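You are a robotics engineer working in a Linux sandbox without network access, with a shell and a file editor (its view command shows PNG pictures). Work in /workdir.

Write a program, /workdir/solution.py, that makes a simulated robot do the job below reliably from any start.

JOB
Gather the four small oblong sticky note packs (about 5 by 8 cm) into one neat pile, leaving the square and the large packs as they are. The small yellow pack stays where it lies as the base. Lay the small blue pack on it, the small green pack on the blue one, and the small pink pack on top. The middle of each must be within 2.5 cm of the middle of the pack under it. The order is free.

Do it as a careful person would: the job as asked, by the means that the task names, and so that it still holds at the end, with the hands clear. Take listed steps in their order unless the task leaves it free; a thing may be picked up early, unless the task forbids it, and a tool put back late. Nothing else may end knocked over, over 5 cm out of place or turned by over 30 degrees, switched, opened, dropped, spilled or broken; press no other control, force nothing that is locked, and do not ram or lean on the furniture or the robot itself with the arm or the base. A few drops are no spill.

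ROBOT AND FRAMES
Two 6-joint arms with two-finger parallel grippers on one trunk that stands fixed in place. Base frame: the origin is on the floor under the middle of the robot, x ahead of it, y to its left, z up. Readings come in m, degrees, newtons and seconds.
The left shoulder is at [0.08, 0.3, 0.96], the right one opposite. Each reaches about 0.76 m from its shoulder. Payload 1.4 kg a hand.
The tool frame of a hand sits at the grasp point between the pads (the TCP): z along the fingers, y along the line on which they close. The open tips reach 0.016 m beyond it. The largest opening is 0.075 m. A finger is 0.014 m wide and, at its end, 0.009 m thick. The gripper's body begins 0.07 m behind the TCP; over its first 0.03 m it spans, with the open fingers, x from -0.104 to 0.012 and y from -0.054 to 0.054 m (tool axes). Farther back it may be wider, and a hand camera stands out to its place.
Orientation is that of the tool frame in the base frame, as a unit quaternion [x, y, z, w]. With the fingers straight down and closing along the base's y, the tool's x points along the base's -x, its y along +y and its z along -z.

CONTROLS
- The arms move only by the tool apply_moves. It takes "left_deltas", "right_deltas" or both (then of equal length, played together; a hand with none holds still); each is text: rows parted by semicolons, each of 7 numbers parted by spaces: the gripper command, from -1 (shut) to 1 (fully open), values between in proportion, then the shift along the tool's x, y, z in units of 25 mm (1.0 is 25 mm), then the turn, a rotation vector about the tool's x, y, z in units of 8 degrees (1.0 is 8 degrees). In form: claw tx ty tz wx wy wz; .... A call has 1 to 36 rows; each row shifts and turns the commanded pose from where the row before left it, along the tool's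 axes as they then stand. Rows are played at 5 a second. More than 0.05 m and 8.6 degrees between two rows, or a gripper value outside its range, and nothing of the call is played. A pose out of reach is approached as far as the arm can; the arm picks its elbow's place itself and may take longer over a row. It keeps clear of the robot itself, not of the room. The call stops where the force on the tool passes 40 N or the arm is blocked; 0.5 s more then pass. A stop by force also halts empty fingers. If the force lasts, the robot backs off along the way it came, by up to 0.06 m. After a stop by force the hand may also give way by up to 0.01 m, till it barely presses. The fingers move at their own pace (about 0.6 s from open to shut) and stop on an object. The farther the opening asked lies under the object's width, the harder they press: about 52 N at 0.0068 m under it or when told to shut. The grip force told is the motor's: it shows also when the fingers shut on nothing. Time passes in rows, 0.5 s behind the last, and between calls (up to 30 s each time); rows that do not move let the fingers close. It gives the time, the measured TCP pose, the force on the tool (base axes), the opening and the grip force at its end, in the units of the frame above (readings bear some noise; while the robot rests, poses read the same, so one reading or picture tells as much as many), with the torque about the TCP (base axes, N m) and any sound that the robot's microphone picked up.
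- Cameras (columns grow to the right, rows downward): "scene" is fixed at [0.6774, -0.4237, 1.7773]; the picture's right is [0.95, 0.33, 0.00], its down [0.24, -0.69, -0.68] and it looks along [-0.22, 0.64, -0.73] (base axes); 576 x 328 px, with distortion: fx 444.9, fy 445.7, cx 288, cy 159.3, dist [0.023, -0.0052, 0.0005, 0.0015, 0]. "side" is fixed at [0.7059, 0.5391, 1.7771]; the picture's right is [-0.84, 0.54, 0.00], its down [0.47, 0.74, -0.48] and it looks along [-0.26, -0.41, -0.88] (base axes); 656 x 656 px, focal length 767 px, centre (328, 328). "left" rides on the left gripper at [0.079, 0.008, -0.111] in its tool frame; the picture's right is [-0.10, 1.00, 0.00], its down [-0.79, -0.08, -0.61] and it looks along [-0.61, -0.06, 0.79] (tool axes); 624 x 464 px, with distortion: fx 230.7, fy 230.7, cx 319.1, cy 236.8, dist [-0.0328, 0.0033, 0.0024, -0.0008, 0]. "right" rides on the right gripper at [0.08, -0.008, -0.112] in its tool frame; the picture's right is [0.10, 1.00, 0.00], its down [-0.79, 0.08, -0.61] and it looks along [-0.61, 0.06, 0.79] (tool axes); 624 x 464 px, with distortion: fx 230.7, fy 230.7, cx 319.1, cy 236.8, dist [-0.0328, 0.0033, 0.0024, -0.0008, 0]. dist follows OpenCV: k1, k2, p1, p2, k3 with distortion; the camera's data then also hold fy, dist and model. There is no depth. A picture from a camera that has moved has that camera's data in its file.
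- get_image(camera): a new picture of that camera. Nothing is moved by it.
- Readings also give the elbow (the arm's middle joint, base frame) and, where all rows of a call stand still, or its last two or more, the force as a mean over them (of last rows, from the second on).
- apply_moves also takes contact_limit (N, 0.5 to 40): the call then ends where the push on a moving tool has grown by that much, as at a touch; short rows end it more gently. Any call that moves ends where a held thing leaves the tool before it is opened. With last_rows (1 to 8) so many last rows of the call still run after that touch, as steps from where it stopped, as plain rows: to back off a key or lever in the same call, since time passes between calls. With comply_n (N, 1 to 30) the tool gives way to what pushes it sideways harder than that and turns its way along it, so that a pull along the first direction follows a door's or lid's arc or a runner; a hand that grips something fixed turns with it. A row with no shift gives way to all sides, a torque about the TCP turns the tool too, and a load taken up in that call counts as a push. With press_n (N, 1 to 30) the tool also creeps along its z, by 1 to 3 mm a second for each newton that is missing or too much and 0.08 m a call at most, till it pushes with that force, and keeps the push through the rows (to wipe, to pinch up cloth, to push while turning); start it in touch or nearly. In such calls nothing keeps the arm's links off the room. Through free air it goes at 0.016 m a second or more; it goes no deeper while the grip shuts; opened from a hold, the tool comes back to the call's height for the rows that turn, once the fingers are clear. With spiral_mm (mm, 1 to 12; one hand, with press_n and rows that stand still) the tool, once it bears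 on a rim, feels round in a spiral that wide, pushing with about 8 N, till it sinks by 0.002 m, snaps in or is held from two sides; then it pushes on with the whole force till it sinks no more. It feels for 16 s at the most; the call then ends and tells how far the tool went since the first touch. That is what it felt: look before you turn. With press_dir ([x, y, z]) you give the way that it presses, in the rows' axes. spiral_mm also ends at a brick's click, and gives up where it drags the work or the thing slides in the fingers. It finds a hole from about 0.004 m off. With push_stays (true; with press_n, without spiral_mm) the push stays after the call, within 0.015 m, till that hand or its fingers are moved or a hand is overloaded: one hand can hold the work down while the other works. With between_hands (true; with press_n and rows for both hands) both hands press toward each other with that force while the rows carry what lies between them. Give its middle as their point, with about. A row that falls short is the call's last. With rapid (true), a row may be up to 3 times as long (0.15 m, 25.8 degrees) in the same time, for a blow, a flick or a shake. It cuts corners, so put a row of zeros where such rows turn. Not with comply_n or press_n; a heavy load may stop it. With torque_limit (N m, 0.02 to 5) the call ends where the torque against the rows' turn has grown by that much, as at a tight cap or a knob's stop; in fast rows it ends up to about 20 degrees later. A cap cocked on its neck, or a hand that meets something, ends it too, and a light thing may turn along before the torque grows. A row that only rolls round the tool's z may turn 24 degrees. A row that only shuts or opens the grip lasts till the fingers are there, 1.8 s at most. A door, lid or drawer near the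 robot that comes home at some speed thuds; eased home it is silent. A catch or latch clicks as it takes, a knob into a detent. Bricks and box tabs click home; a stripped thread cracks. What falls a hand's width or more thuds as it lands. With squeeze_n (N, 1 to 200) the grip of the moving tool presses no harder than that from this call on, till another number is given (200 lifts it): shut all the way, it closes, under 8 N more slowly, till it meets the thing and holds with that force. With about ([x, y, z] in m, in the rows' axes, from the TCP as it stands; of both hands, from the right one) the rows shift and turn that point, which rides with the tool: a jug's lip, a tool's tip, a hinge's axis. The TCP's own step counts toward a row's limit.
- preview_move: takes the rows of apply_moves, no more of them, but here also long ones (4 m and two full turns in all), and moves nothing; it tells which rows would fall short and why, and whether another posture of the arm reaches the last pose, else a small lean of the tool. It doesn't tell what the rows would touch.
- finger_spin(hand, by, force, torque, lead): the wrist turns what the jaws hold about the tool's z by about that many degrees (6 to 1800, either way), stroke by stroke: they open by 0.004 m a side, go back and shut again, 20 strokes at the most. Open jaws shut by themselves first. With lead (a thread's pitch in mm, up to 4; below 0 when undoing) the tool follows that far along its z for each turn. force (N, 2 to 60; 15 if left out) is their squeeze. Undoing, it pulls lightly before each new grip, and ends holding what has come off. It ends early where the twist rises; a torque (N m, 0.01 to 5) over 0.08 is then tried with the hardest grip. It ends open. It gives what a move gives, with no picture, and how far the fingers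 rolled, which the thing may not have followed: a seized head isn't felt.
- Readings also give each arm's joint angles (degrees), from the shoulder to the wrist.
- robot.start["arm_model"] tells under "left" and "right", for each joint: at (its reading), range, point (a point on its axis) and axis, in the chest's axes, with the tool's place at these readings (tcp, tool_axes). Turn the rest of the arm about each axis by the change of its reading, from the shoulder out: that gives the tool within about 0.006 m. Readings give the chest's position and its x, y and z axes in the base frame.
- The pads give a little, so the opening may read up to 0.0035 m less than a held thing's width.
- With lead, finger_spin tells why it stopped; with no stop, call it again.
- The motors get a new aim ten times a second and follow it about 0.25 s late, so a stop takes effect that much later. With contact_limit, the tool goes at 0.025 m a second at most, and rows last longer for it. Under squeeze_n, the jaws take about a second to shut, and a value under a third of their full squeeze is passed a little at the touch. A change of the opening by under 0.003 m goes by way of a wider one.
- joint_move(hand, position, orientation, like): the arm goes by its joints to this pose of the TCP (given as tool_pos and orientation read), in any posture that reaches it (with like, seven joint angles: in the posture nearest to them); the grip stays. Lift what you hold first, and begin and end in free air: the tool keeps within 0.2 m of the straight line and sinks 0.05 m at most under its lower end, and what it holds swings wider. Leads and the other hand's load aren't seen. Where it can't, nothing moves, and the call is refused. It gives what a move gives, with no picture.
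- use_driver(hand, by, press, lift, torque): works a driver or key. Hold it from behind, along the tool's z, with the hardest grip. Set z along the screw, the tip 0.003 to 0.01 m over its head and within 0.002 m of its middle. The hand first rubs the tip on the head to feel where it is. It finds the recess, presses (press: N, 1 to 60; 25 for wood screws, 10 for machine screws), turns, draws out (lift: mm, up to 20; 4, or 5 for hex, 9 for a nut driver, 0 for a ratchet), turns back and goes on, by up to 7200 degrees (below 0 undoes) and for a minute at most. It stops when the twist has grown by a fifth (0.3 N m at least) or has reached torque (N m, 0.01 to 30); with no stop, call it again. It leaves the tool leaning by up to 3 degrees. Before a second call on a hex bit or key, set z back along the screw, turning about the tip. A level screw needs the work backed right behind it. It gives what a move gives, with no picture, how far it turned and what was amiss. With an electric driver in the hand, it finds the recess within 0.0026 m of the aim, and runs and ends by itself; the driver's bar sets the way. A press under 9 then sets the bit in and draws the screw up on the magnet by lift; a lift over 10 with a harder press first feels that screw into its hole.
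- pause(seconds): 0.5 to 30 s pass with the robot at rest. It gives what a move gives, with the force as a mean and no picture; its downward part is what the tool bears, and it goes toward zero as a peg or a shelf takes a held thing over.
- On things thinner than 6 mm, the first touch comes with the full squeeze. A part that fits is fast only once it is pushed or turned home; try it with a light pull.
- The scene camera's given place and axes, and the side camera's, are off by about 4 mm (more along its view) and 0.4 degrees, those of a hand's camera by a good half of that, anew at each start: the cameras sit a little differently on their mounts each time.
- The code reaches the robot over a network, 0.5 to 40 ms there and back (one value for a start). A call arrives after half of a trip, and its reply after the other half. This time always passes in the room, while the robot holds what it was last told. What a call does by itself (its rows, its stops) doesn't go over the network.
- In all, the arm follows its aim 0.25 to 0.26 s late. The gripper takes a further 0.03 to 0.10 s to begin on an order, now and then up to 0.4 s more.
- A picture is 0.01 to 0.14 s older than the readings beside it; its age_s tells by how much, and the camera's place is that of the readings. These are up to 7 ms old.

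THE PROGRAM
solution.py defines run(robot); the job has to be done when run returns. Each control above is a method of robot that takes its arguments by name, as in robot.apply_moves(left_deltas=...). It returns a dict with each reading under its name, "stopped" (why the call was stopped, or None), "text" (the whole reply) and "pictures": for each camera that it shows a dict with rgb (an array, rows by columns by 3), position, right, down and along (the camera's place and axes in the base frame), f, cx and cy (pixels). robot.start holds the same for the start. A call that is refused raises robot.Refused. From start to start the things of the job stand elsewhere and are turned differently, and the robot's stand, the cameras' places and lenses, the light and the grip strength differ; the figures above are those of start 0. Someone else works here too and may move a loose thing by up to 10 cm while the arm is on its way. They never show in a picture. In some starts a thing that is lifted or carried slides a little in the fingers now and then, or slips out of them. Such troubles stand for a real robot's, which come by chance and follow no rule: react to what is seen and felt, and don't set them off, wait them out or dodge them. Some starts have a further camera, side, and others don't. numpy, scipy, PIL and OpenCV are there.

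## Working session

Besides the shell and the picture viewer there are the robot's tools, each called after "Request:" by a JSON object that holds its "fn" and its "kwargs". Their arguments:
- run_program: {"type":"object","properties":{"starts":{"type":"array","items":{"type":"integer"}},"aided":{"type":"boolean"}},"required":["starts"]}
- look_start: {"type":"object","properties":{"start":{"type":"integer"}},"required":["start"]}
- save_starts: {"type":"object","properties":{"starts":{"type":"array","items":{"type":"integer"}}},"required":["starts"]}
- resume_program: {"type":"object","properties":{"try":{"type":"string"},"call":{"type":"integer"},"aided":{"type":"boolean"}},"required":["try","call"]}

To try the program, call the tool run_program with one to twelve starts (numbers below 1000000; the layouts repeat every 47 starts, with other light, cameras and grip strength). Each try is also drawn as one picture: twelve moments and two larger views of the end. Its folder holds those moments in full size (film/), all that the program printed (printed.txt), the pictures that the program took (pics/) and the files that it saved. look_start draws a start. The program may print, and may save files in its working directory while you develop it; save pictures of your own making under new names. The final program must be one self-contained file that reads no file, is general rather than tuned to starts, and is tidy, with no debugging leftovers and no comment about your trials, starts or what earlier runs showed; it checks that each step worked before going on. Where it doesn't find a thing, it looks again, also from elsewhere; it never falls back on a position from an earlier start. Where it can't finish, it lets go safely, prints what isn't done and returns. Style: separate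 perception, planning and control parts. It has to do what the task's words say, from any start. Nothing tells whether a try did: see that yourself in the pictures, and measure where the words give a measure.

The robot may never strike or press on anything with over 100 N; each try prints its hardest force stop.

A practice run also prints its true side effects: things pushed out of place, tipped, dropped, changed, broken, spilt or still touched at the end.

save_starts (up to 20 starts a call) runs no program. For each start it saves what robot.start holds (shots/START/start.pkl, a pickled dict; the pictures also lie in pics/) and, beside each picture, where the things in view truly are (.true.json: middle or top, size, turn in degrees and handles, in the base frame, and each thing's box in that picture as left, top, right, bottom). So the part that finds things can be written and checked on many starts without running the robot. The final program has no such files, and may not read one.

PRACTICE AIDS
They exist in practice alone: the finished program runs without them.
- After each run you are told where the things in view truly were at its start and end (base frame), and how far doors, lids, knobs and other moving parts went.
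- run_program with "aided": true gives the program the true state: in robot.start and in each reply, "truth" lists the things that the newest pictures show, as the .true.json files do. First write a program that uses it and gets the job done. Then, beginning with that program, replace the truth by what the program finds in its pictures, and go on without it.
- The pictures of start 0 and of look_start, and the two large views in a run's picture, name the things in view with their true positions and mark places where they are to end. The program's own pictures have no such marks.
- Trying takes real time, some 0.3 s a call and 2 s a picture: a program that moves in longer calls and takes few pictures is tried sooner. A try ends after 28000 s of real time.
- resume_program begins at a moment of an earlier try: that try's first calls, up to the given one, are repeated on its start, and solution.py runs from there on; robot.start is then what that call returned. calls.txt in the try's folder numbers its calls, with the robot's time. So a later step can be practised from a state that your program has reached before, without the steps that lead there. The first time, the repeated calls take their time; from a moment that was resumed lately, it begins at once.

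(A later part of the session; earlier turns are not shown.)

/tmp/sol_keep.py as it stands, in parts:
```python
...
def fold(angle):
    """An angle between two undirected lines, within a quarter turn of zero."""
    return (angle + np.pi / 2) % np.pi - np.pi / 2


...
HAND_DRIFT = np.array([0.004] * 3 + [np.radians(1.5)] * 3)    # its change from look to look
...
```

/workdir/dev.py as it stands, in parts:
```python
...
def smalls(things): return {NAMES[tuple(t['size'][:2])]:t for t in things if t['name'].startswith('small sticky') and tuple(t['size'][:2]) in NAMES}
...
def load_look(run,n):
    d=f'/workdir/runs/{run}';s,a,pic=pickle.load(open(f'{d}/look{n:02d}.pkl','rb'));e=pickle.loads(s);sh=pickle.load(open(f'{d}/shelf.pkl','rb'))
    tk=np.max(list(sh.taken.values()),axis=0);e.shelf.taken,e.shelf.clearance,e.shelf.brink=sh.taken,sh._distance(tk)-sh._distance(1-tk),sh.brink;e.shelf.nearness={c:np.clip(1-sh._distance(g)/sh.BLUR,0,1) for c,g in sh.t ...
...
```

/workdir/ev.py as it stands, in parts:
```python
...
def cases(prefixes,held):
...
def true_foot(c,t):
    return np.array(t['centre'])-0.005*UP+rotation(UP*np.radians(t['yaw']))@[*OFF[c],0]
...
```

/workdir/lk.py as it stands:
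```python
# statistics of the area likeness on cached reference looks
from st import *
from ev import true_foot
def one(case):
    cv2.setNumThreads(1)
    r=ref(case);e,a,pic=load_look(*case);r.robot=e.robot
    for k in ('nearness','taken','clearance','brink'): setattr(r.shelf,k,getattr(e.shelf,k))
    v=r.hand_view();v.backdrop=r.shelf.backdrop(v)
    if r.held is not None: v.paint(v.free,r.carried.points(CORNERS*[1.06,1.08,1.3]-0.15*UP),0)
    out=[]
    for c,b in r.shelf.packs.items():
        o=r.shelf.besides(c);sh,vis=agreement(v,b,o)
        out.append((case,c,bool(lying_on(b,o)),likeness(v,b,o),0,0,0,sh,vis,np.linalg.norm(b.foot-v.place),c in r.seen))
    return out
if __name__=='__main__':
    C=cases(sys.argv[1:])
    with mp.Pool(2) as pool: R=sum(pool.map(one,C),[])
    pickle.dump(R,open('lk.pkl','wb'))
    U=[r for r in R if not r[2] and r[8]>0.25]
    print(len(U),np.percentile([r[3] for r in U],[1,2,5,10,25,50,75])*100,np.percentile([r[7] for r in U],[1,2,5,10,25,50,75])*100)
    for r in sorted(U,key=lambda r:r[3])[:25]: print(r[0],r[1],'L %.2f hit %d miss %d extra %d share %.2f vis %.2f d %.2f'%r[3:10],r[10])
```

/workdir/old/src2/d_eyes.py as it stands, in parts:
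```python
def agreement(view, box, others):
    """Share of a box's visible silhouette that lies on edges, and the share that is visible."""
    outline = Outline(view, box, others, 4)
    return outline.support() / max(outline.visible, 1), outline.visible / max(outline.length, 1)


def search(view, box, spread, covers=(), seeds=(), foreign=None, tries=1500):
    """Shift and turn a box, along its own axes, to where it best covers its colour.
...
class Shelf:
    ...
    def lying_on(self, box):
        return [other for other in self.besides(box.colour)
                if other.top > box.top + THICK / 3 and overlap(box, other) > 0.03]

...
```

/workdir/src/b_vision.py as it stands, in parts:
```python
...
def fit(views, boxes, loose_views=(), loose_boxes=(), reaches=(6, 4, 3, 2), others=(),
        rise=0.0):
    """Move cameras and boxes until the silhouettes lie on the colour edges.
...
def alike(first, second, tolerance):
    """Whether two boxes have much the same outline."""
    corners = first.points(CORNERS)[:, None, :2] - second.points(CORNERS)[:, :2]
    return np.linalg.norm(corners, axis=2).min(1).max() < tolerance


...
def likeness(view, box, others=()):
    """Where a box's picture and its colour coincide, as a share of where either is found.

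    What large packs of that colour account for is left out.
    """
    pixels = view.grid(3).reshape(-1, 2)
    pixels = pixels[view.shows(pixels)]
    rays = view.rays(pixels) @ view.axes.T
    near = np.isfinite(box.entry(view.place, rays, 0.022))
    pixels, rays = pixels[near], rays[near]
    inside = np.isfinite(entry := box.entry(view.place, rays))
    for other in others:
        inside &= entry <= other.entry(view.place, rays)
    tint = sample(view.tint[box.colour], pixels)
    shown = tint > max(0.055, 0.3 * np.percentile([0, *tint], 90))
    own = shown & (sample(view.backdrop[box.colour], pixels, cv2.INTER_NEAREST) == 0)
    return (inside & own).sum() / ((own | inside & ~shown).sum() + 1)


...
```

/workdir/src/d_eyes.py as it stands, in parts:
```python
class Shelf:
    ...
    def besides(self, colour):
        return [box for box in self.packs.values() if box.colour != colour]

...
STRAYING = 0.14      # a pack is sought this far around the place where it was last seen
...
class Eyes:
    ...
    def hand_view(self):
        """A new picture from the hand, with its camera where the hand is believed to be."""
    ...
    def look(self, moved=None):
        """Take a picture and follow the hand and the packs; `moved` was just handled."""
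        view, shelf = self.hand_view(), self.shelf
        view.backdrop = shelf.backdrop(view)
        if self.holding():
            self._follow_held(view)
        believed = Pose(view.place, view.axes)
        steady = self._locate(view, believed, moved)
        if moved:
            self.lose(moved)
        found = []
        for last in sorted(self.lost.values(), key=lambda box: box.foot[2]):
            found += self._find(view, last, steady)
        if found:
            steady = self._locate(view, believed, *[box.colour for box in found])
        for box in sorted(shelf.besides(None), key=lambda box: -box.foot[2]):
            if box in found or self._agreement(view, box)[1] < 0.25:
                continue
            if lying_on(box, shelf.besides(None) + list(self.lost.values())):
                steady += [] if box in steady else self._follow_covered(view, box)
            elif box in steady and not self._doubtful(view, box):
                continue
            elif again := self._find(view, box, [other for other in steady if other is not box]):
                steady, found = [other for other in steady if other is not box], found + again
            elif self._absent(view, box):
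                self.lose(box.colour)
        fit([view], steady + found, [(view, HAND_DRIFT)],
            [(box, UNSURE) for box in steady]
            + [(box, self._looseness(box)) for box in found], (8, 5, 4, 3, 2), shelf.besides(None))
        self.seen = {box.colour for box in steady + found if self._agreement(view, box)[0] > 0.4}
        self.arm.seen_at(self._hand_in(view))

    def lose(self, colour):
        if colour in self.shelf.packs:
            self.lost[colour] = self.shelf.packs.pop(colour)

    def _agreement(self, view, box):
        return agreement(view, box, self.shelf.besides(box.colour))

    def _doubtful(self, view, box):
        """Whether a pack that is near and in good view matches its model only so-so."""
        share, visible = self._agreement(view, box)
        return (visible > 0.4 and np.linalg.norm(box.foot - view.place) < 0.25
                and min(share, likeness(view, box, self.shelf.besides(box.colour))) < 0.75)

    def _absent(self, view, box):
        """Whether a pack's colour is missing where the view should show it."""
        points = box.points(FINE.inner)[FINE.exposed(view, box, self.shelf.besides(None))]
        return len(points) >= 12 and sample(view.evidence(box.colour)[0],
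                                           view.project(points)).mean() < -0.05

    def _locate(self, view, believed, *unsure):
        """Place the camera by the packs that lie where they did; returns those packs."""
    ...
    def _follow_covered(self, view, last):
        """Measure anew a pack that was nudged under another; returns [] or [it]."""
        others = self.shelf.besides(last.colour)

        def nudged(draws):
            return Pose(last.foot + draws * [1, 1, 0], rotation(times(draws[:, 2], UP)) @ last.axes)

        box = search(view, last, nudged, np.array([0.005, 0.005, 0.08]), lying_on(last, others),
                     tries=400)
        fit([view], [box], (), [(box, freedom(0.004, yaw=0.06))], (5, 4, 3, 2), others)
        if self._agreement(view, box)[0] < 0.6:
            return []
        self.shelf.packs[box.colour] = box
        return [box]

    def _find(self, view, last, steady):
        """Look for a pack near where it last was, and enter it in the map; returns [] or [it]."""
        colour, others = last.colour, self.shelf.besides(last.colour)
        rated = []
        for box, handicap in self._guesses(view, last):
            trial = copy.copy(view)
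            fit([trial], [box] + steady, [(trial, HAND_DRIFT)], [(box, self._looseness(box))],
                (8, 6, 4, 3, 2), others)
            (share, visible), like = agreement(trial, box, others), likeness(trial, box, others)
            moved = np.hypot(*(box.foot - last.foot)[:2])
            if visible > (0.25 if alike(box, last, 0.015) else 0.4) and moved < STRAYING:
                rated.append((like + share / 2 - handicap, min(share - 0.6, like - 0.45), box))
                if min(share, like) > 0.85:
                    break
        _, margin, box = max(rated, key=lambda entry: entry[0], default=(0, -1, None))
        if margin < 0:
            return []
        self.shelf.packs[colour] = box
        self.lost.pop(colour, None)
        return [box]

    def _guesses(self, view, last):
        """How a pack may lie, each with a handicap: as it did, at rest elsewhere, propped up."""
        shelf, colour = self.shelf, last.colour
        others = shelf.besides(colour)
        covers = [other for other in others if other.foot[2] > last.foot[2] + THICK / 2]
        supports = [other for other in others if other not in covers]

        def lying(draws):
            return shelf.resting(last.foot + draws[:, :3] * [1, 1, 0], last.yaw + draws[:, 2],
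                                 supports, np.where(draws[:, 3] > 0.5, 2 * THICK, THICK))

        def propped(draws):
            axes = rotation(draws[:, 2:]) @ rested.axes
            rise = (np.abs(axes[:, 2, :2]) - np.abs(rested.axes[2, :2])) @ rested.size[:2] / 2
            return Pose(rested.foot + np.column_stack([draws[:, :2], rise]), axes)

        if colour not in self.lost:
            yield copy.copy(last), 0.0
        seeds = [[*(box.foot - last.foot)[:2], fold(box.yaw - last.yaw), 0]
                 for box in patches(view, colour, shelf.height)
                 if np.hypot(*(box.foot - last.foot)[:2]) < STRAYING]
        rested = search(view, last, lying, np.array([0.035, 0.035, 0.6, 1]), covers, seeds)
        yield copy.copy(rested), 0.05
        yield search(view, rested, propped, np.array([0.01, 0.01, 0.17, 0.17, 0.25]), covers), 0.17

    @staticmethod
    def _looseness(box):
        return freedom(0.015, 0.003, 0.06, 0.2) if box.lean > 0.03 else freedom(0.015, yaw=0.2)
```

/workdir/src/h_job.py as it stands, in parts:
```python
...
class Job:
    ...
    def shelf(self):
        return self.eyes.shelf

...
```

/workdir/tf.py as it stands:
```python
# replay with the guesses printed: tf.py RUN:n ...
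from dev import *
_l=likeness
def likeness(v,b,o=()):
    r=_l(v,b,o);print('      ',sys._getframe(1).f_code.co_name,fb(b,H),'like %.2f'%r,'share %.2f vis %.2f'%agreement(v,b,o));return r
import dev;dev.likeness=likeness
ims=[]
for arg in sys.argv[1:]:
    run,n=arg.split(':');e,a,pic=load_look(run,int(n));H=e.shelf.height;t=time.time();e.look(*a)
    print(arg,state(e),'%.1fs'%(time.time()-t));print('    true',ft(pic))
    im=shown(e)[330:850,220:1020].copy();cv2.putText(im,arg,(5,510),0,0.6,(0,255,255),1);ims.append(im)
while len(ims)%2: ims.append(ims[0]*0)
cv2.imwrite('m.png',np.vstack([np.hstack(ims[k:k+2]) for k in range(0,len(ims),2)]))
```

View /workdir/m.png

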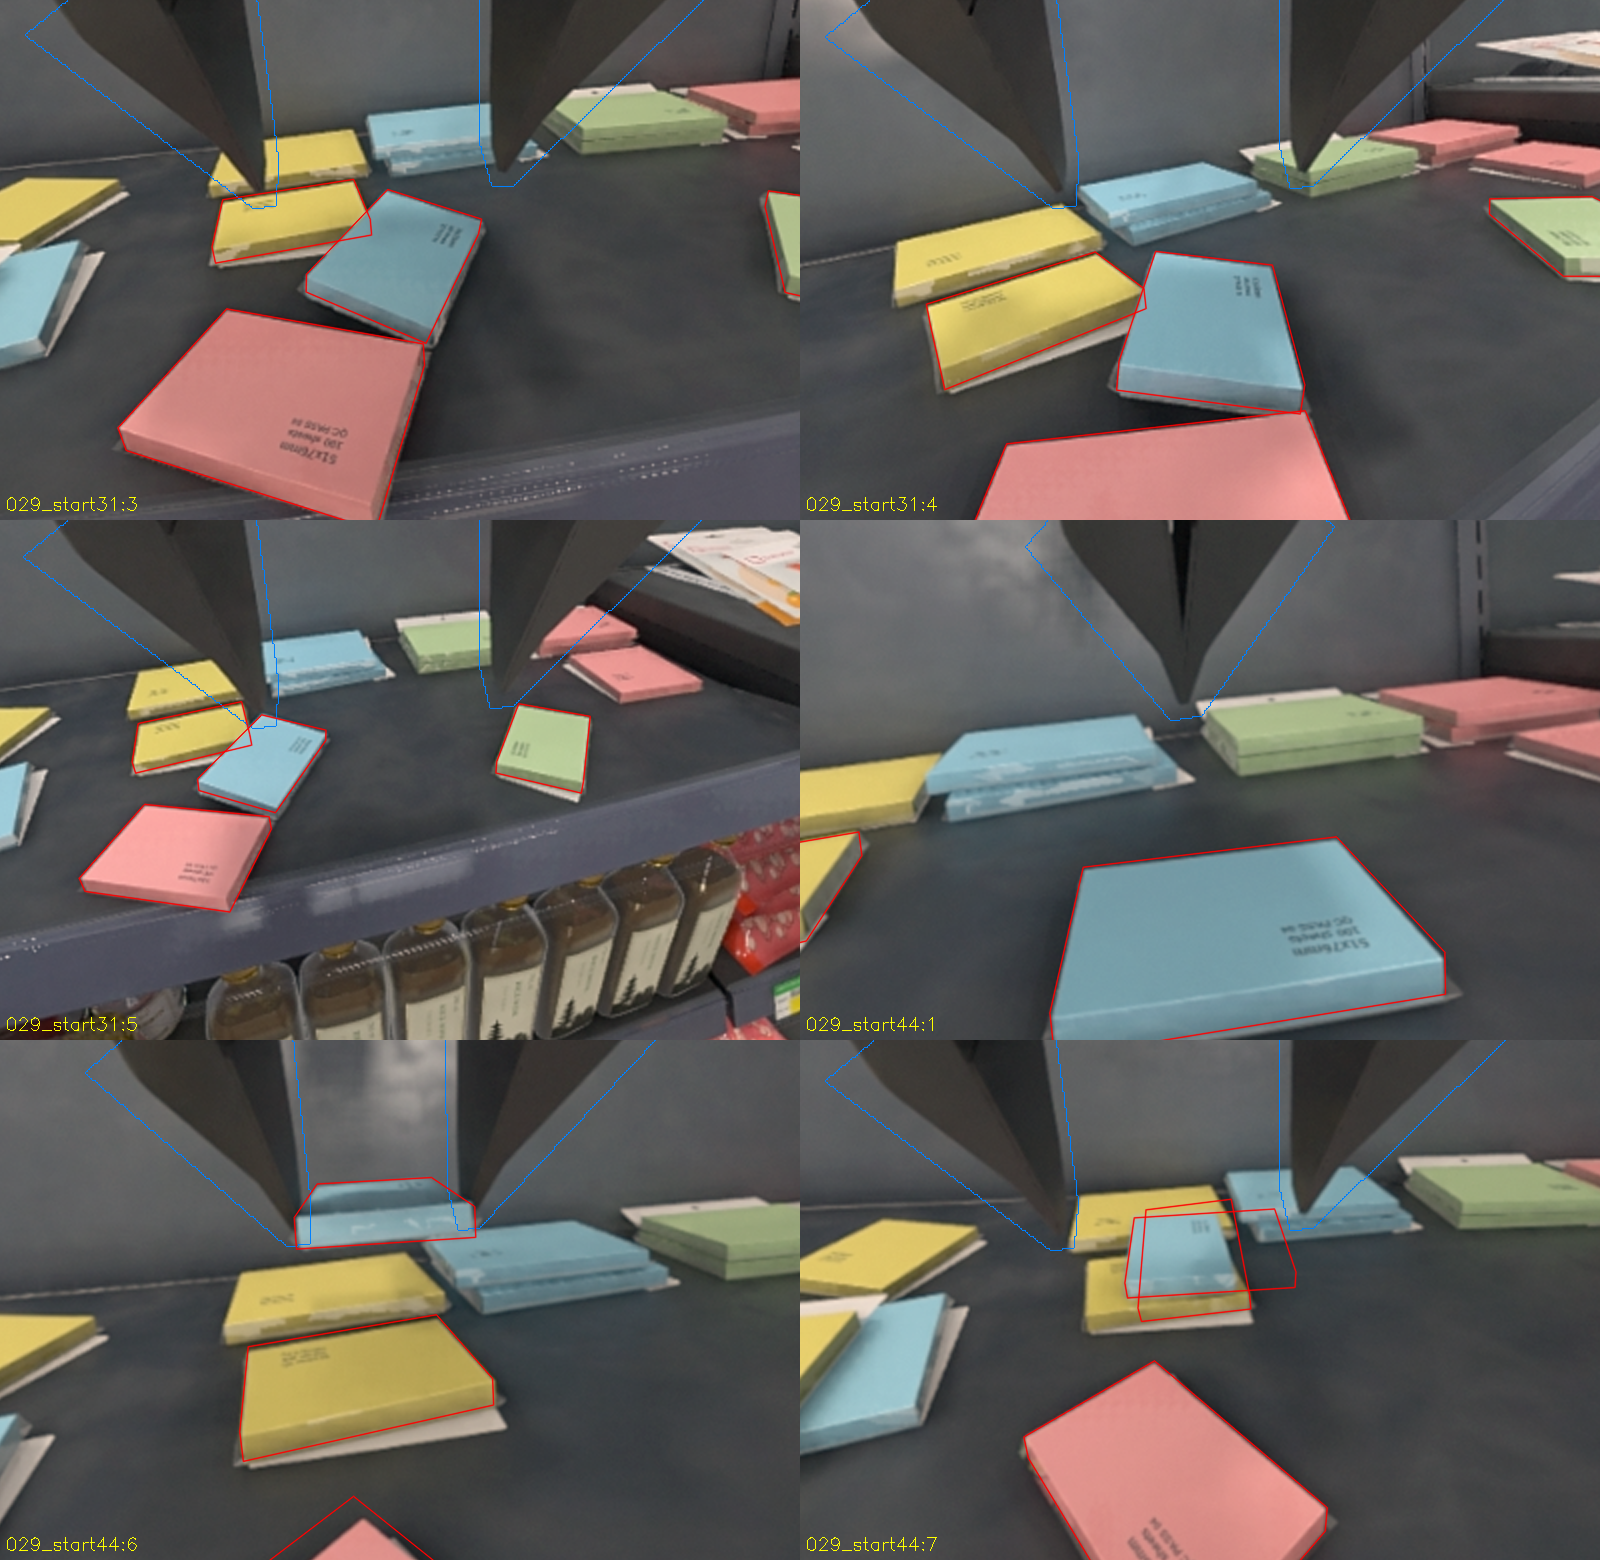

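```bash
cd /workdir; export OMP_NUM_THREADS=1; cat > tb.py <<'EOF'
from dev import *
ims=[]
for arg in sys.argv[1:]:
    run,n=arg.split(':');e,a,pic=load_look(run,int(n));v=e.hand_view()
    rgb=(np.clip(v.rgb,0,1)**0.8*255).astype(np.uint8)[::-1,::-1,::-1][165:425,110:510]
    t=cv2.applyColorMap(np.clip(v.tint['blue']/0.25*255,0,255).astype(np.uint8),cv2.COLORMAP_JET)[::-1,::-1][165:425,110:510]
    ims.append(np.hstack([rgb,t]))
while len(ims)%2: ims.append(ims[0]*0)
cv2.imwrite('m.png',np.vstack([np.hstack(ims[k:k+2]) for k in range(0,len(ims),2)]))
EOF
python tb.py 029_start44:7 029_start44:1 024_start36:2 024_start15:2 024_start24:6 024_start16:10 024_start36:13 024_start23:7
```

```text
(no output)
```

View /workdir/m.png

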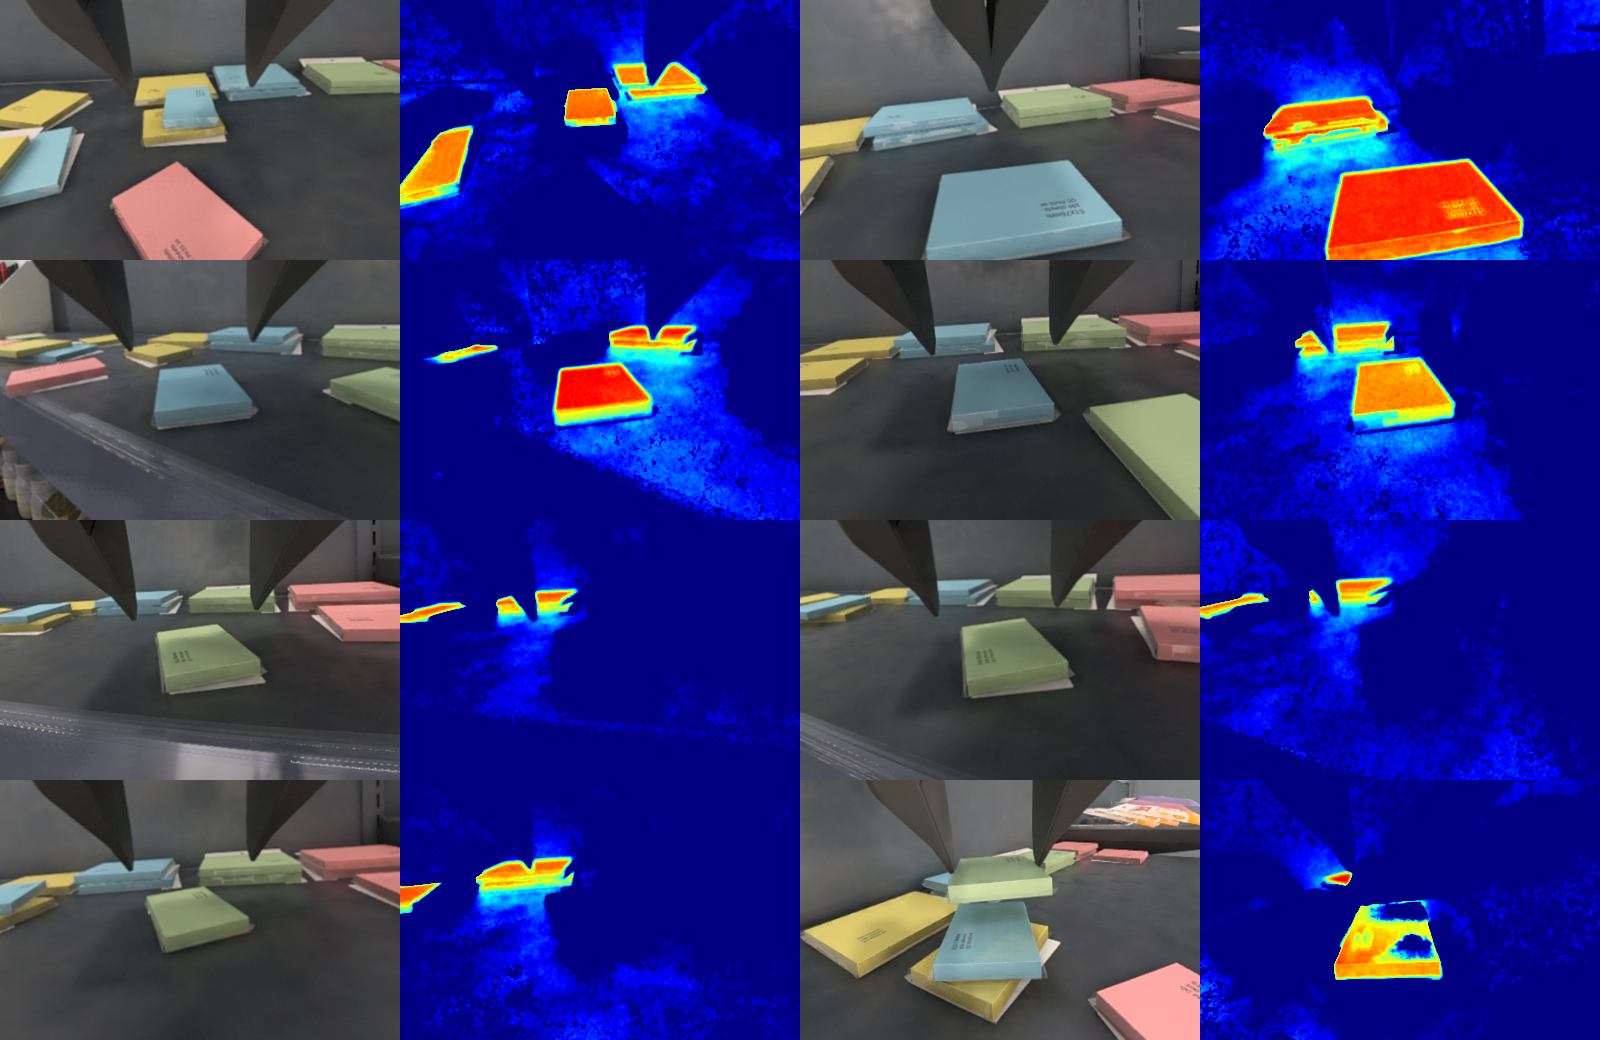

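```bash
cd /workdir; export OMP_NUM_THREADS=1; sed -i 's/shown = tint > max(0.055, 0.3 \* np.percentile(\[0, \*tint\], 90))/shown = tint > np.clip(0.45 * np.percentile([0, *tint], 95), 0.06, 0.11)/' src/b_vision.py; python lk.py 024 | head -8; cat > al.py <<'EOF'
# replay all looks: error of every pack against the truth, relative to the nearest other pack; what _find changed
from dev import *
from st import cases
from ev import true_foot
import multiprocessing as mp
def one(case):
    cv2.setNumThreads(1)
    e,a,pic=load_look(*case);before={c:copy.copy(b) for c,b in e.shelf.packs.items()};t=time.time();e.look(*a);t=time.time()-t
    T=smalls(pic.get('truth',[]));P=e.shelf.packs;h=e.shelf.height;out=[]
    D={c:P[c].foot-true_foot(c,T[c]) for c in P if c in T}
    for c in D:
        o=[k for k in D if k!=c]
        if not o: continue
        k=min(o,key=lambda k:np.linalg.norm(D[k]-D[c]))
        out.append((case,c,np.linalg.norm(D[c]-D[k])*1000,abs(np.degrees(fold(P[c].yaw-np.radians(T[c]['yaw'])))),abs(np.degrees(P[c].lean)-T[c]['tilt']),c in e.seen,np.linalg.norm(P[c].foot-before[c].foot)*1000 if c in before else -1,c in a))
    return out,(case,list(e.lost),t)
if __name__=='__main__':
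    C=[c for c in cases(sys.argv[1:]) if not(c[0]=='029_start44' and c[1]>1) and not(c[0]=='029_start31' and c[1]>12)]
    with mp.Pool(2) as pool: R=pool.map(one,C,4)
    E=sum((r[0] for r in R),[]);print(len(C),'looks, t %.2f'%np.mean([r[1][2] for r in R]),'lost:',[r[1][:2] for r in R if r[1][1]])
    print('unseen moved',[(r[0],r[1]) for r in E if r[7] and not r[5]])
    for r in sorted([r for r in E if r[6]>1.5 or r[6]<0],key=lambda r:-max(r[2],r[3],r[4]))[:16]: print(r[0],r[1],'err %.1f yaw %.0f lean %.0f'%r[2:5],'seen',r[5],'changed %.0f'%r[6])
EOF
time python al.py 023 024 029
```

```text
362 [70.5 74.2 80.4 83.9 91.  95.1 96.9] [ 52.9  64.5  72.5  78.8  90.   97.8 100. ]
('024_start36', 15) blue L 0.39 hit 0 miss 0 extra 0 share 0.93 vis 0.53 d 0.18 True
('024_start16', 10) blue L 0.65 hit 0 miss 0 extra 0 share 0.88 vis 0.81 d 0.36 True
('024_start24', 6) blue L 0.67 hit 0 miss 0 extra 0 share 0.73 vis 1.00 d 0.36 True
('024_start39', 19) green L 0.69 hit 0 miss 0 extra 0 share 0.91 vis 0.79 d 0.21 True
('024_start36', 12) blue L 0.72 hit 0 miss 0 extra 0 share 0.69 vis 1.00 d 0.25 True
('024_start16', 9) blue L 0.72 hit 0 miss 0 extra 0 share 0.87 vis 0.89 d 0.35 True
('024_start24', 5) blue L 0.72 hit 0 miss 0 extra 0 share 0.73 vis 1.00 d 0.36 True
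488 looks, t 1.67 lost: [(('023_start12', 8), ['blue'])]
unseen moved []
('029_start31', 12) blue err 10.1 yaw 7 lean 11 seen True changed -1
('029_start31', 10) blue err 10.2 yaw 7 lean 11 seen True changed -1
('029_start30', 8) green err 7.9 yaw 1 lean 3 seen True changed 6
('024_start36', 11) green err 7.6 yaw 0 lean 0 seen True changed 9
('024_start16', 7) pink err 7.5 yaw 4 lean 0 seen True changed 4
('023_start17', 13) green err 7.4 yaw 1 lean 0 seen True changed 16
('024_start36', 8) green err 6.9 yaw 0 lean 0 seen True changed 12
('023_start13', 3) yellow err 6.7 yaw 2 lean 0 seen True changed 5
('029_start38', 7) green err 6.5 yaw 2 lean 0 seen True changed 10
('029_start37', 13) yellow err 6.3 yaw 1 lean 0 seen True changed 2
('029_start30', 19) green err 5.0 yaw 6 lean 0 seen True changed 5
('024_start36', 12) green err 6.0 yaw 1 lean 0 seen True changed 2
('023_start14', 10) green err 3.4 yaw 6 lean 0 seen True changed 3
('024_start16', 14) green err 1.9 yaw 6 lean 0 seen True changed 2
('029_start31', 5) blue err 5.7 yaw 1 lean 4 seen True changed -1
('029_start31', 7) blue err 5.6 yaw 0 lean 4 seen True changed -1
real	6m56.499s
user	12m54.323s
sys	0m9.242s
```

```bash
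cd /workdir; export OMP_NUM_THREADS=1; python tf.py 029_start31:12 029_start31:10 029_start30:8 023_start12:8 024_start16:7 023_start13:3
```

```text
       _find b[552 290 0 y-36 l0] like 0.90 share 0.74 vis 0.78
       _find b[549 289 2 y-29 l7] like 0.91 share 0.88 vis 0.78
029_start31:12 tip [408. 242. 118.] y[597 342 0 y-81 l0] g[512 106 0 y-39 l0] p[482 333 0 y67 l0] b[553 289 0 y-36 l0] 2.8s
    true b[543 279 5 y-29 l11] y[592 333 0 y-82 l0] g[510 98 0 y-39 l0] p[484 324 0 y67 l0]
       _find b[553 290 0 y-37 l0] like 0.91 share 0.74 vis 0.78
       _find b[549 289 2 y-29 l7] like 0.93 share 0.90 vis 0.78
029_start31:10 tip [409. 243. 117.] y[597 342 0 y-81 l0] g[513 106 0 y-39 l0] p[482 333 0 y67 l0] b[553 289 0 y-36 l0] 3.6s
    true b[543 279 5 y-29 l11] y[592 333 0 y-82 l0] g[510 98 0 y-39 l0] p[484 324 0 y67 l0]
       _find g[686 355 20 y12 l0] like 0.86 share 0.59 vis 1.00
       _find g[681 355 23 y12 l3] like 0.88 share 0.83 vis 1.00
       _doubtful p[595 383 -0 y-89 l0] like 0.95 share 1.00 vis 1.00
029_start30:8 tip [609. 346.  81.] y[683 356 0 y84 l0] p[595 383 -0 y-89 l0] b[686 356 10 y14 l0] g[681 355 23 y12 l3] 3.1s
    true b[688 357 10 y13 l0] y[689 357 0 y83 l0] g[687 356 20 y13 l0] p[594 385 0 y-90 l0]
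       _doubtful b[632 307 10 y51 l0] like 0.40 share 0.73 vis 0.60
       _find b[632 307 10 y50 l0] like 0.40 share 0.68 vis 0.60
       _find b[692 235 20 y-86 l0] like 0.00 share 0.71 vis 0.14
       _find b[697 228 26 y-84 l8] like 0.00 share 0.80 vis 0.10
       _doubtful p[522 327 0 y86 l0] like 0.99 share 1.00 vis 0.67
023_start12:8 tip [624. 301.  40.] y[630 307 0 y88 l0] p[522 327 0 y86 l0] LOST ['blue'] held g[631 308 39 y44 l2] 1.9s
    true b[633 307 10 y51 l0] y[626 305 0 y88 l0] g[630 305 40 y44 l3] p[520 325 0 y86 l0]
       _doubtful y[615 403 0 y-72 l0] like 0.92 share 1.00 vis 0.84
       _find p[505 407 0 y6 l0] like 0.97 share 1.00 vis 0.30
024_start16:7 tip [609. 401.  64.] y[616 403 0 y-72 l0] g[582 151 0 y34 l0] p[506 406 0 y6 l0] held b[610 401 60 y-1 l2] 0.9s
    true b[629 392 61 y-4 l2] y[640 394 0 y-75 l0] g[587 141 0 y32 l0] p[527 407 0 y2 l0]
       _doubtful y[655 390 -0 y-81 l0] like 0.95 share 0.71 vis 0.73
       _find y[657 393 -0 y-81 l0] like 0.95 share 0.91 vis 0.76
       _doubtful p[554 390 -0 y-89 l0] like 0.98 share 0.92 vis 0.47
023_start13:3 tip [646. 387.  60.] y[657 394 -0 y-80 l0] g[600 112 -0 y-2 l0]? p[554 390 -0 y-89 l0] held b[648 388 60 y44 l1] 1.0s
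    true b[643 384 55 y44 l1] y[642 382 0 y-82 l0] g[586 107 0 y-2 l0] p[544 385 0 y-90 l0]
```

View /workdir/m.png

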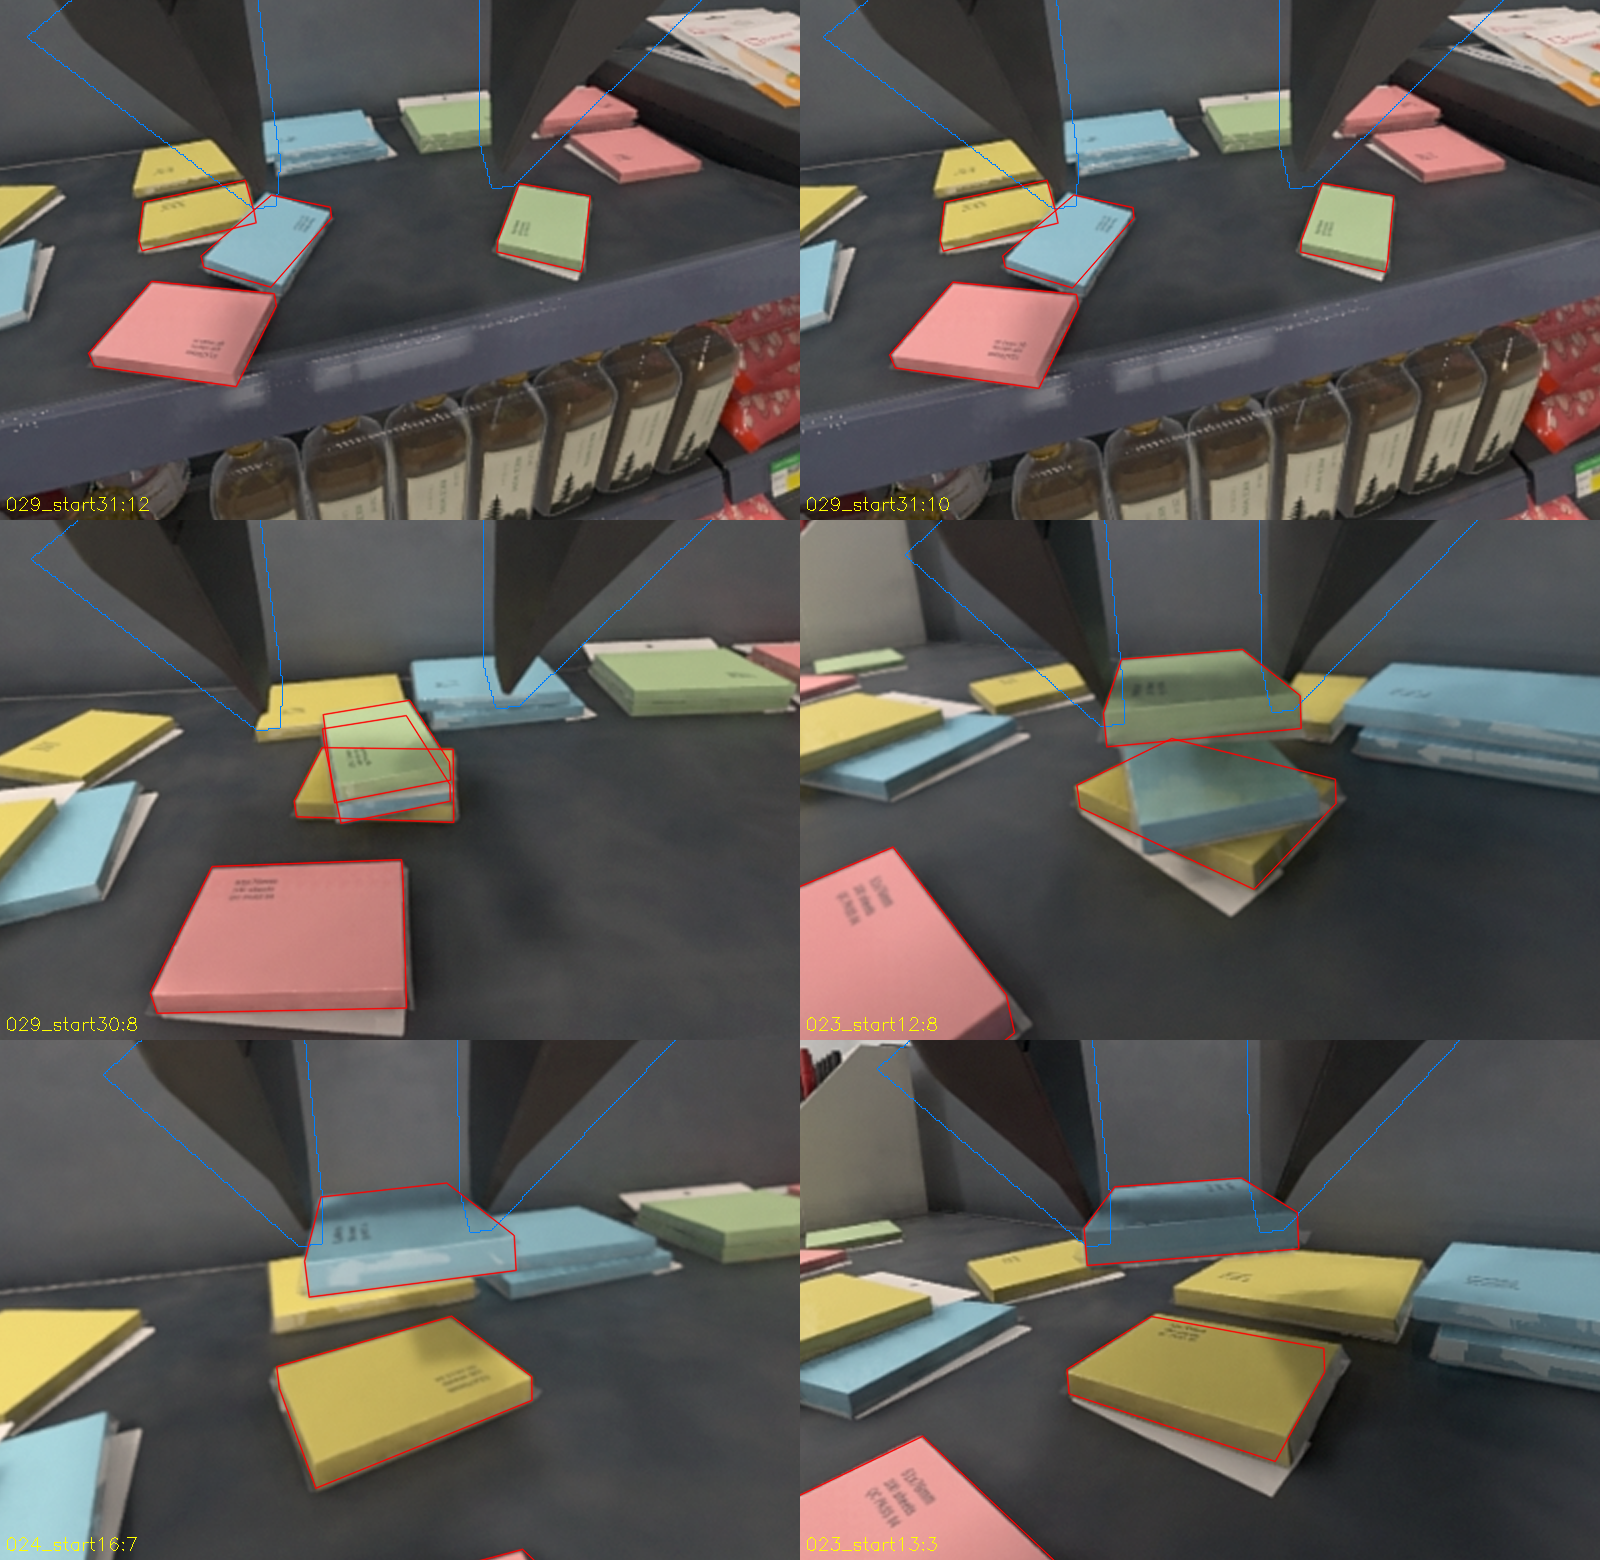

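```bash
cd /workdir; python - <<'EOF'
p='src/d_eyes.py';s=open(p).read()
a=s.index('        found = []\n        for last in sorted(self.lost');b=s.index('        fit([view], steady + found, [(view, HAND_DRIFT)],')
s=s[:a]+'''        found = []
        for last in sorted(self.lost.values(), key=lambda box: box.foot[2]):
            if box := self._find(view, last, steady):
                found.append(self._enter(box))
        if found:
            steady = self._locate(view, believed, *[box.colour for box in found])
        for last in sorted(shelf.besides(None), key=lambda box: -box.foot[2]):
            if last in found or self._agreement(view, last)[1] < 0.25:
                continue
            if lying_on(last, shelf.besides(None) + list(self.lost.values())):
                if last not in steady and (box := self._follow_covered(view, last)):
                    steady.append(self._enter(box))
            elif last in steady:
                box = self._doubtful(view, last) and self._find(view, last, steady)
                if box and not alike(box, last, 0.009):
                    steady.remove(last)
                    found.append(self._enter(box))
            elif box := self._find(view, last, steady):
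                found.append(self._enter(box))
            elif self._absent(view, last):
                self.lose(last.colour)
'''+s[b:]
s=s.replace('''    def _agreement(self''','''    def _enter(self, box):
        self.shelf.packs[box.colour] = box
        self.lost.pop(box.colour, None)
        return box

    def _agreement(self''')
s=s.replace('''"""Measure anew a pack that was nudged under another; returns [] or [it]."""''','''"""A pack that was nudged under another, measured anew; or None."""''')
s=s.replace('''        if self._agreement(view, box)[0] < 0.6:
            return []
        self.shelf.packs[box.colour] = box
        return [box]
''','''        return box if self._agreement(view, box)[0] > 0.6 else None
''')
a=s.index('    def _find(');b=s.index('    def _guesses')
s=s[:a]+'''    def _find(self, view, last, steady):
        """A pack, as the view shows it near where it last was; or None."""
        others = self.shelf.besides(last.colour)
        marks = [box for box in steady if box is not last]
        best, found = 0, None
        for box, handicap in self._guesses(view, last):
            trial = copy.copy(view)
            fit([trial], [box] + marks, [(trial, HAND_DRIFT)], [(box, self._looseness(box))],
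                (8, 6, 4, 3, 2), others)
            (share, visible), like = agreement(trial, box, others), likeness(trial, box, others)
            merit = like + share / 2 - handicap
            if (merit > best and visible > (0.25 if alike(box, last, 0.015) else 0.4)
                    and np.hypot(*(box.foot - last.foot)[:2]) < STRAYING):
                best, found = merit, box if min(share, like) > 0.45 and share + like > 1.25 else None
                if min(share, like) > 0.85:
                    break
        return found

'''+s[b:]
s=s.replace('''        yield search(view, rested, propped, np.array([0.01, 0.01, 0.17, 0.17, 0.25]), covers), 0.17
''','''        tipped = search(view, rested, propped, np.array([0.01, 0.01, 0.17, 0.17, 0.25]), covers)
        if np.linalg.norm(tipped.axes[:, 2] - rested.axes[:, 2]) > 0.08:
            yield tipped, 0.13
''')
open(p,'w').write(s)
EOF
export OMP_NUM_THREADS=1; python tf.py 029_start31:3 029_start31:4 029_start31:12 029_start31:10 029_start30:8 023_start12:8  023_start13:3 029_start44:1 029_start44:6
```

```text
       _find b[552 290 0 y-37 l0] like 0.86 share 0.63 vis 0.87
       _find b[548 289 3 y-30 l10] like 0.94 share 0.96 vis 0.88
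       _doubtful p[482 334 0 y67 l0] like 0.98 share 0.98 vis 1.00
029_start31:3 tip [505. 297.  61.] y[597 342 0 y-82 l0] g[513 104 0 y-39 l0] p[482 334 0 y67 l0] b[548 289 3 y-30 l10] 2.8s
    true b[543 279 5 y-29 l11] y[592 333 0 y-82 l0] g[510 98 0 y-39 l0] p[484 324 0 y67 l0]
       _doubtful y[597 342 0 y-82 l0] like 0.93 share 1.00 vis 0.55
       _doubtful p[482 334 0 y67 l0] like 0.99 share 1.00 vis 0.52
       _find b[553 288 0 y-41 l0] like 0.77 share 0.44 vis 0.90
       _find b[551 285 0 y-33 l0] like 0.89 share 0.43 vis 0.90
       _find b[543 289 6 y-29 l10] like 0.96 share 0.98 vis 0.84
029_start31:4 tip [537. 297.  61.] y[597 342 0 y-82 l0] g[513 104 0 y-39 l0] p[482 334 0 y67 l0] b[542 289 6 y-29 l10] 2.8s
    true b[543 279 5 y-29 l11] y[592 333 0 y-82 l0] g[510 98 0 y-39 l0] p[484 324 0 y67 l0]
       _find b[552 290 0 y-36 l0] like 0.90 share 0.74 vis 0.78
       _find b[549 289 2 y-29 l7] like 0.91 share 0.88 vis 0.78
029_start31:12 tip [408. 241. 118.] y[597 342 0 y-81 l0] g[512 106 0 y-39 l0] p[482 333 0 y67 l0] b[549 289 2 y-29 l7] 2.6s
    true b[543 279 5 y-29 l11] y[592 333 0 y-82 l0] g[510 98 0 y-39 l0] p[484 324 0 y67 l0]
       _find b[553 290 0 y-37 l0] like 0.91 share 0.74 vis 0.78
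029_start31:10 tip [409. 243. 117.] y[597 342 0 y-81 l0] g[513 106 0 y-39 l0] p[482 333 0 y67 l0] b[553 289 0 y-36 l0] 3.0s
    true b[543 279 5 y-29 l11] y[592 333 0 y-82 l0] g[510 98 0 y-39 l0] p[484 324 0 y67 l0]
       _find g[686 355 20 y12 l0] like 0.86 share 0.59 vis 1.00
       _doubtful p[595 383 -0 y-89 l0] like 0.95 share 1.00 vis 1.00
029_start30:8 tip [609. 345.  81.] y[683 356 0 y83 l0] p[595 383 -0 y-90 l0] b[686 356 10 y14 l0] g[685 355 20 y11 l0] 3.0s
    true b[688 357 10 y13 l0] y[689 357 0 y83 l0] g[687 356 20 y13 l0] p[594 385 0 y-90 l0]
       _doubtful b[632 307 10 y51 l0] like 0.40 share 0.73 vis 0.60
       _find b[632 307 10 y50 l0] like 0.40 share 0.68 vis 0.60
       _find b[692 235 20 y-86 l0] like 0.00 share 0.71 vis 0.14
       _find b[697 228 26 y-84 l8] like 0.00 share 0.80 vis 0.10
       _doubtful p[522 327 0 y86 l0] like 0.99 share 1.00 vis 0.67
023_start12:8 tip [624. 301.  40.] y[630 307 0 y88 l0] p[522 327 0 y86 l0] b[632 307 10 y50 l0] held g[631 308 39 y44 l2] 1.9s
    true b[633 307 10 y51 l0] y[626 305 0 y88 l0] g[630 305 40 y44 l3] p[520 325 0 y86 l0]
       _doubtful y[655 390 -0 y-81 l0] like 0.95 share 0.71 vis 0.73
       _find y[657 393 -0 y-81 l0] like 0.95 share 0.91 vis 0.76
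       _doubtful p[554 390 -0 y-89 l0] like 0.98 share 0.92 vis 0.47
023_start13:3 tip [645. 384.  60.] y[656 391 -0 y-81 l0] g[600 112 -0 y-2 l0]? p[553 389 -0 y-90 l0] held b[648 386 60 y43 l1] 1.0s
    true b[643 384 55 y44 l1] y[642 382 0 y-82 l0] g[586 107 0 y-2 l0] p[544 385 0 y-90 l0]
       _find y[688 336 -0 y-82 l0] like 0.94 share 0.36 vis 0.34
       _find y[700 320 10 y1 l15] like 0.91 share 0.90 vis 0.33
       _doubtful b[634 183 -0 y83 l0] like 0.98 share 1.00 vis 0.97
029_start44:1 tip [675. 183.  51.] y[686 332 -0 y-82 l0]? b[634 184 -0 y83 l0] g[578 42 -0 y83 l0] p[577 331 -0 y38 l0]? 2.9s
    true b[642 183 0 y83 l0] y[692 332 0 y-82 l0] g[587 36 0 y83 l0] p[589 330 0 y38 l0]
       _doubtful y[698 319 10 y-2 l14] like 0.61 share 0.47 vis 0.52
       _find y[698 318 10 y-1 l14] like 0.60 share 0.42 vis 0.58
       _find y[682 327 0 y-83 l0] like 0.93 share 1.00 vis 0.64
       _find p[578 330 -0 y37 l0] like 0.98 share 1.00 vis 0.25
029_start44:6 tip [675. 316.  58.] y[682 327 0 y-83 l0] g[578 41 -0 y83 l0]? p[578 330 -0 y37 l0]? held b[695 315 56 y-3 l1] 1.3s
    true b[713 321 57 y-2 l1] y[692 332 0 y-82 l0] g[587 36 0 y83 l0] p[589 330 0 y38 l0]
```

```bash
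cd /workdir; python - <<'EOF'
p='src/b_vision.py';s=open(p).read()
s=s.replace('''    return (inside & own).sum() / ((own | inside & ~shown).sum() + 1)
''','''    either = np.where(own | inside & ~shown, 1, 0.3 * inside)
    return (inside & own).sum() / (either.sum() + 1)
''').replace("What large packs of that colour account for is left out.","Pixels that large packs of that colour account for count little.")
open(p,'w').write(s)
p='src/d_eyes.py';s=open(p).read()
s=s.replace("merit = like + share / 2 - handicap","merit = like + share / 3 - handicap").replace("yield tipped, 0.13","yield tipped, 0.11")
open(p,'w').write(s)
EOF
export OMP_NUM_THREADS=1; python tf.py 029_start31:3 029_start44:1 029_start44:6 | grep -v true; python lk.py 024 | head -8; time python st.py cm 024
```

```text
       _find b[552 290 0 y-37 l0] like 0.86 share 0.63 vis 0.87
       _find b[548 289 3 y-30 l10] like 0.94 share 0.96 vis 0.88
       _doubtful p[482 334 0 y67 l0] like 0.98 share 0.98 vis 1.00
029_start31:3 tip [505. 297.  61.] y[597 342 0 y-82 l0] g[513 104 0 y-39 l0] p[482 334 0 y67 l0] b[548 289 3 y-30 l10] 3.6s
       _find y[688 336 -0 y-82 l0] like 0.85 share 0.36 vis 0.34
       _find y[700 320 10 y1 l15] like 0.72 share 0.90 vis 0.33
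       _doubtful b[634 183 -0 y83 l0] like 0.98 share 1.00 vis 0.97
029_start44:1 tip [675. 183.  51.] y[686 332 -0 y-82 l0]? b[634 184 -0 y83 l0] g[578 42 -0 y83 l0] p[577 331 -0 y38 l0]? 2.9s
       _doubtful y[698 319 10 y-2 l14] like 0.54 share 0.47 vis 0.52
       _find y[698 318 10 y-1 l14] like 0.54 share 0.42 vis 0.58
       _find y[682 327 0 y-83 l0] like 0.89 share 1.00 vis 0.64
       _find p[578 330 -0 y37 l0] like 0.98 share 1.00 vis 0.25
029_start44:6 tip [675. 316.  58.] y[682 327 0 y-83 l0] g[578 41 -0 y83 l0]? p[578 330 -0 y37 l0]? held b[695 315 56 y-3 l1] 1.2s
362 [67.7 71.6 78.3 83.3 90.4 94.5 96.8] [ 52.9  64.5  72.5  78.8  90.   97.8 100. ]
('024_start36', 15) blue L 0.39 hit 0 miss 0 extra 0 share 0.93 vis 0.53 d 0.18 True
('024_start36', 2) yellow L 0.61 hit 0 miss 0 extra 0 share 0.94 vis 0.41 d 0.29 True
('024_start16', 10) blue L 0.62 hit 0 miss 0 extra 0 share 0.88 vis 0.81 d 0.36 True
('024_start24', 6) blue L 0.67 hit 0 miss 0 extra 0 share 0.73 vis 1.00 d 0.36 True
('024_start16', 9) blue L 0.68 hit 0 miss 0 extra 0 share 0.87 vis 0.89 d 0.35 True
('024_start39', 19) green L 0.69 hit 0 miss 0 extra 0 share 0.91 vis 0.79 d 0.21 True
('024_start36', 1) yellow L 0.70 hit 0 miss 0 extra 0 share 0.96 vis 0.53 d 0.29 True
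c 92 hand>6mm 3 hand>15 1 rel>6mm 2 lost 0 unseen 0 t 2.0
   ('024_start16', 5) cam hand 9 rel 9 [] []
   ('024_start36', 21) cam hand 7 rel 8 [] []
   ('024_start36', 11) cam hand 17 rel 4 [] []
   ('024_start23', 4) cam hand 1 rel 6 [] []
   ('024_start39', 14) cam hand 2 rel 3 [] []
   ('024_start36', 5) cam hand 3 rel 3 [] []
   lost/unseen []
m 83 hand>6mm 13 hand>15 2 rel>6mm 7 lost 2 unseen 11 t 3.3
   ('024_start26', 13) green hand 1 rel 49 ['blue'] ['blue']
   ('024_start25', 8) pink hand 21 rel 7 [] []
   ('024_start16', 5) yellow hand 6 rel 12 [] []
   ('024_start16', 7) yellow hand 9 rel 8 [] ['pink']
   ('024_start36', 17) pink hand 12 rel 7 [] ['yellow']
   ('024_start16', 13) pink hand 2 rel 9 [] []
   lost/unseen [('15', 3, 'y', 'U'), ('16', 7, 'y', 'U'), ('16', 11, 'b', 'U'), ('19', 11, 'g', 'U'), ('20', 10, 'p', 'U'), ('24', 7, 'b', 'U'), ('24', 13, 'p', 'U'), ('26', 13, 'g', 'L'), ('36', 15, 'b', 'L'), ('36', 17, 'p', 'U'), ('36', 21, 'p', 'U')]
real	3m54.733s
user	7m23.615s
sys	0m7.784s
```

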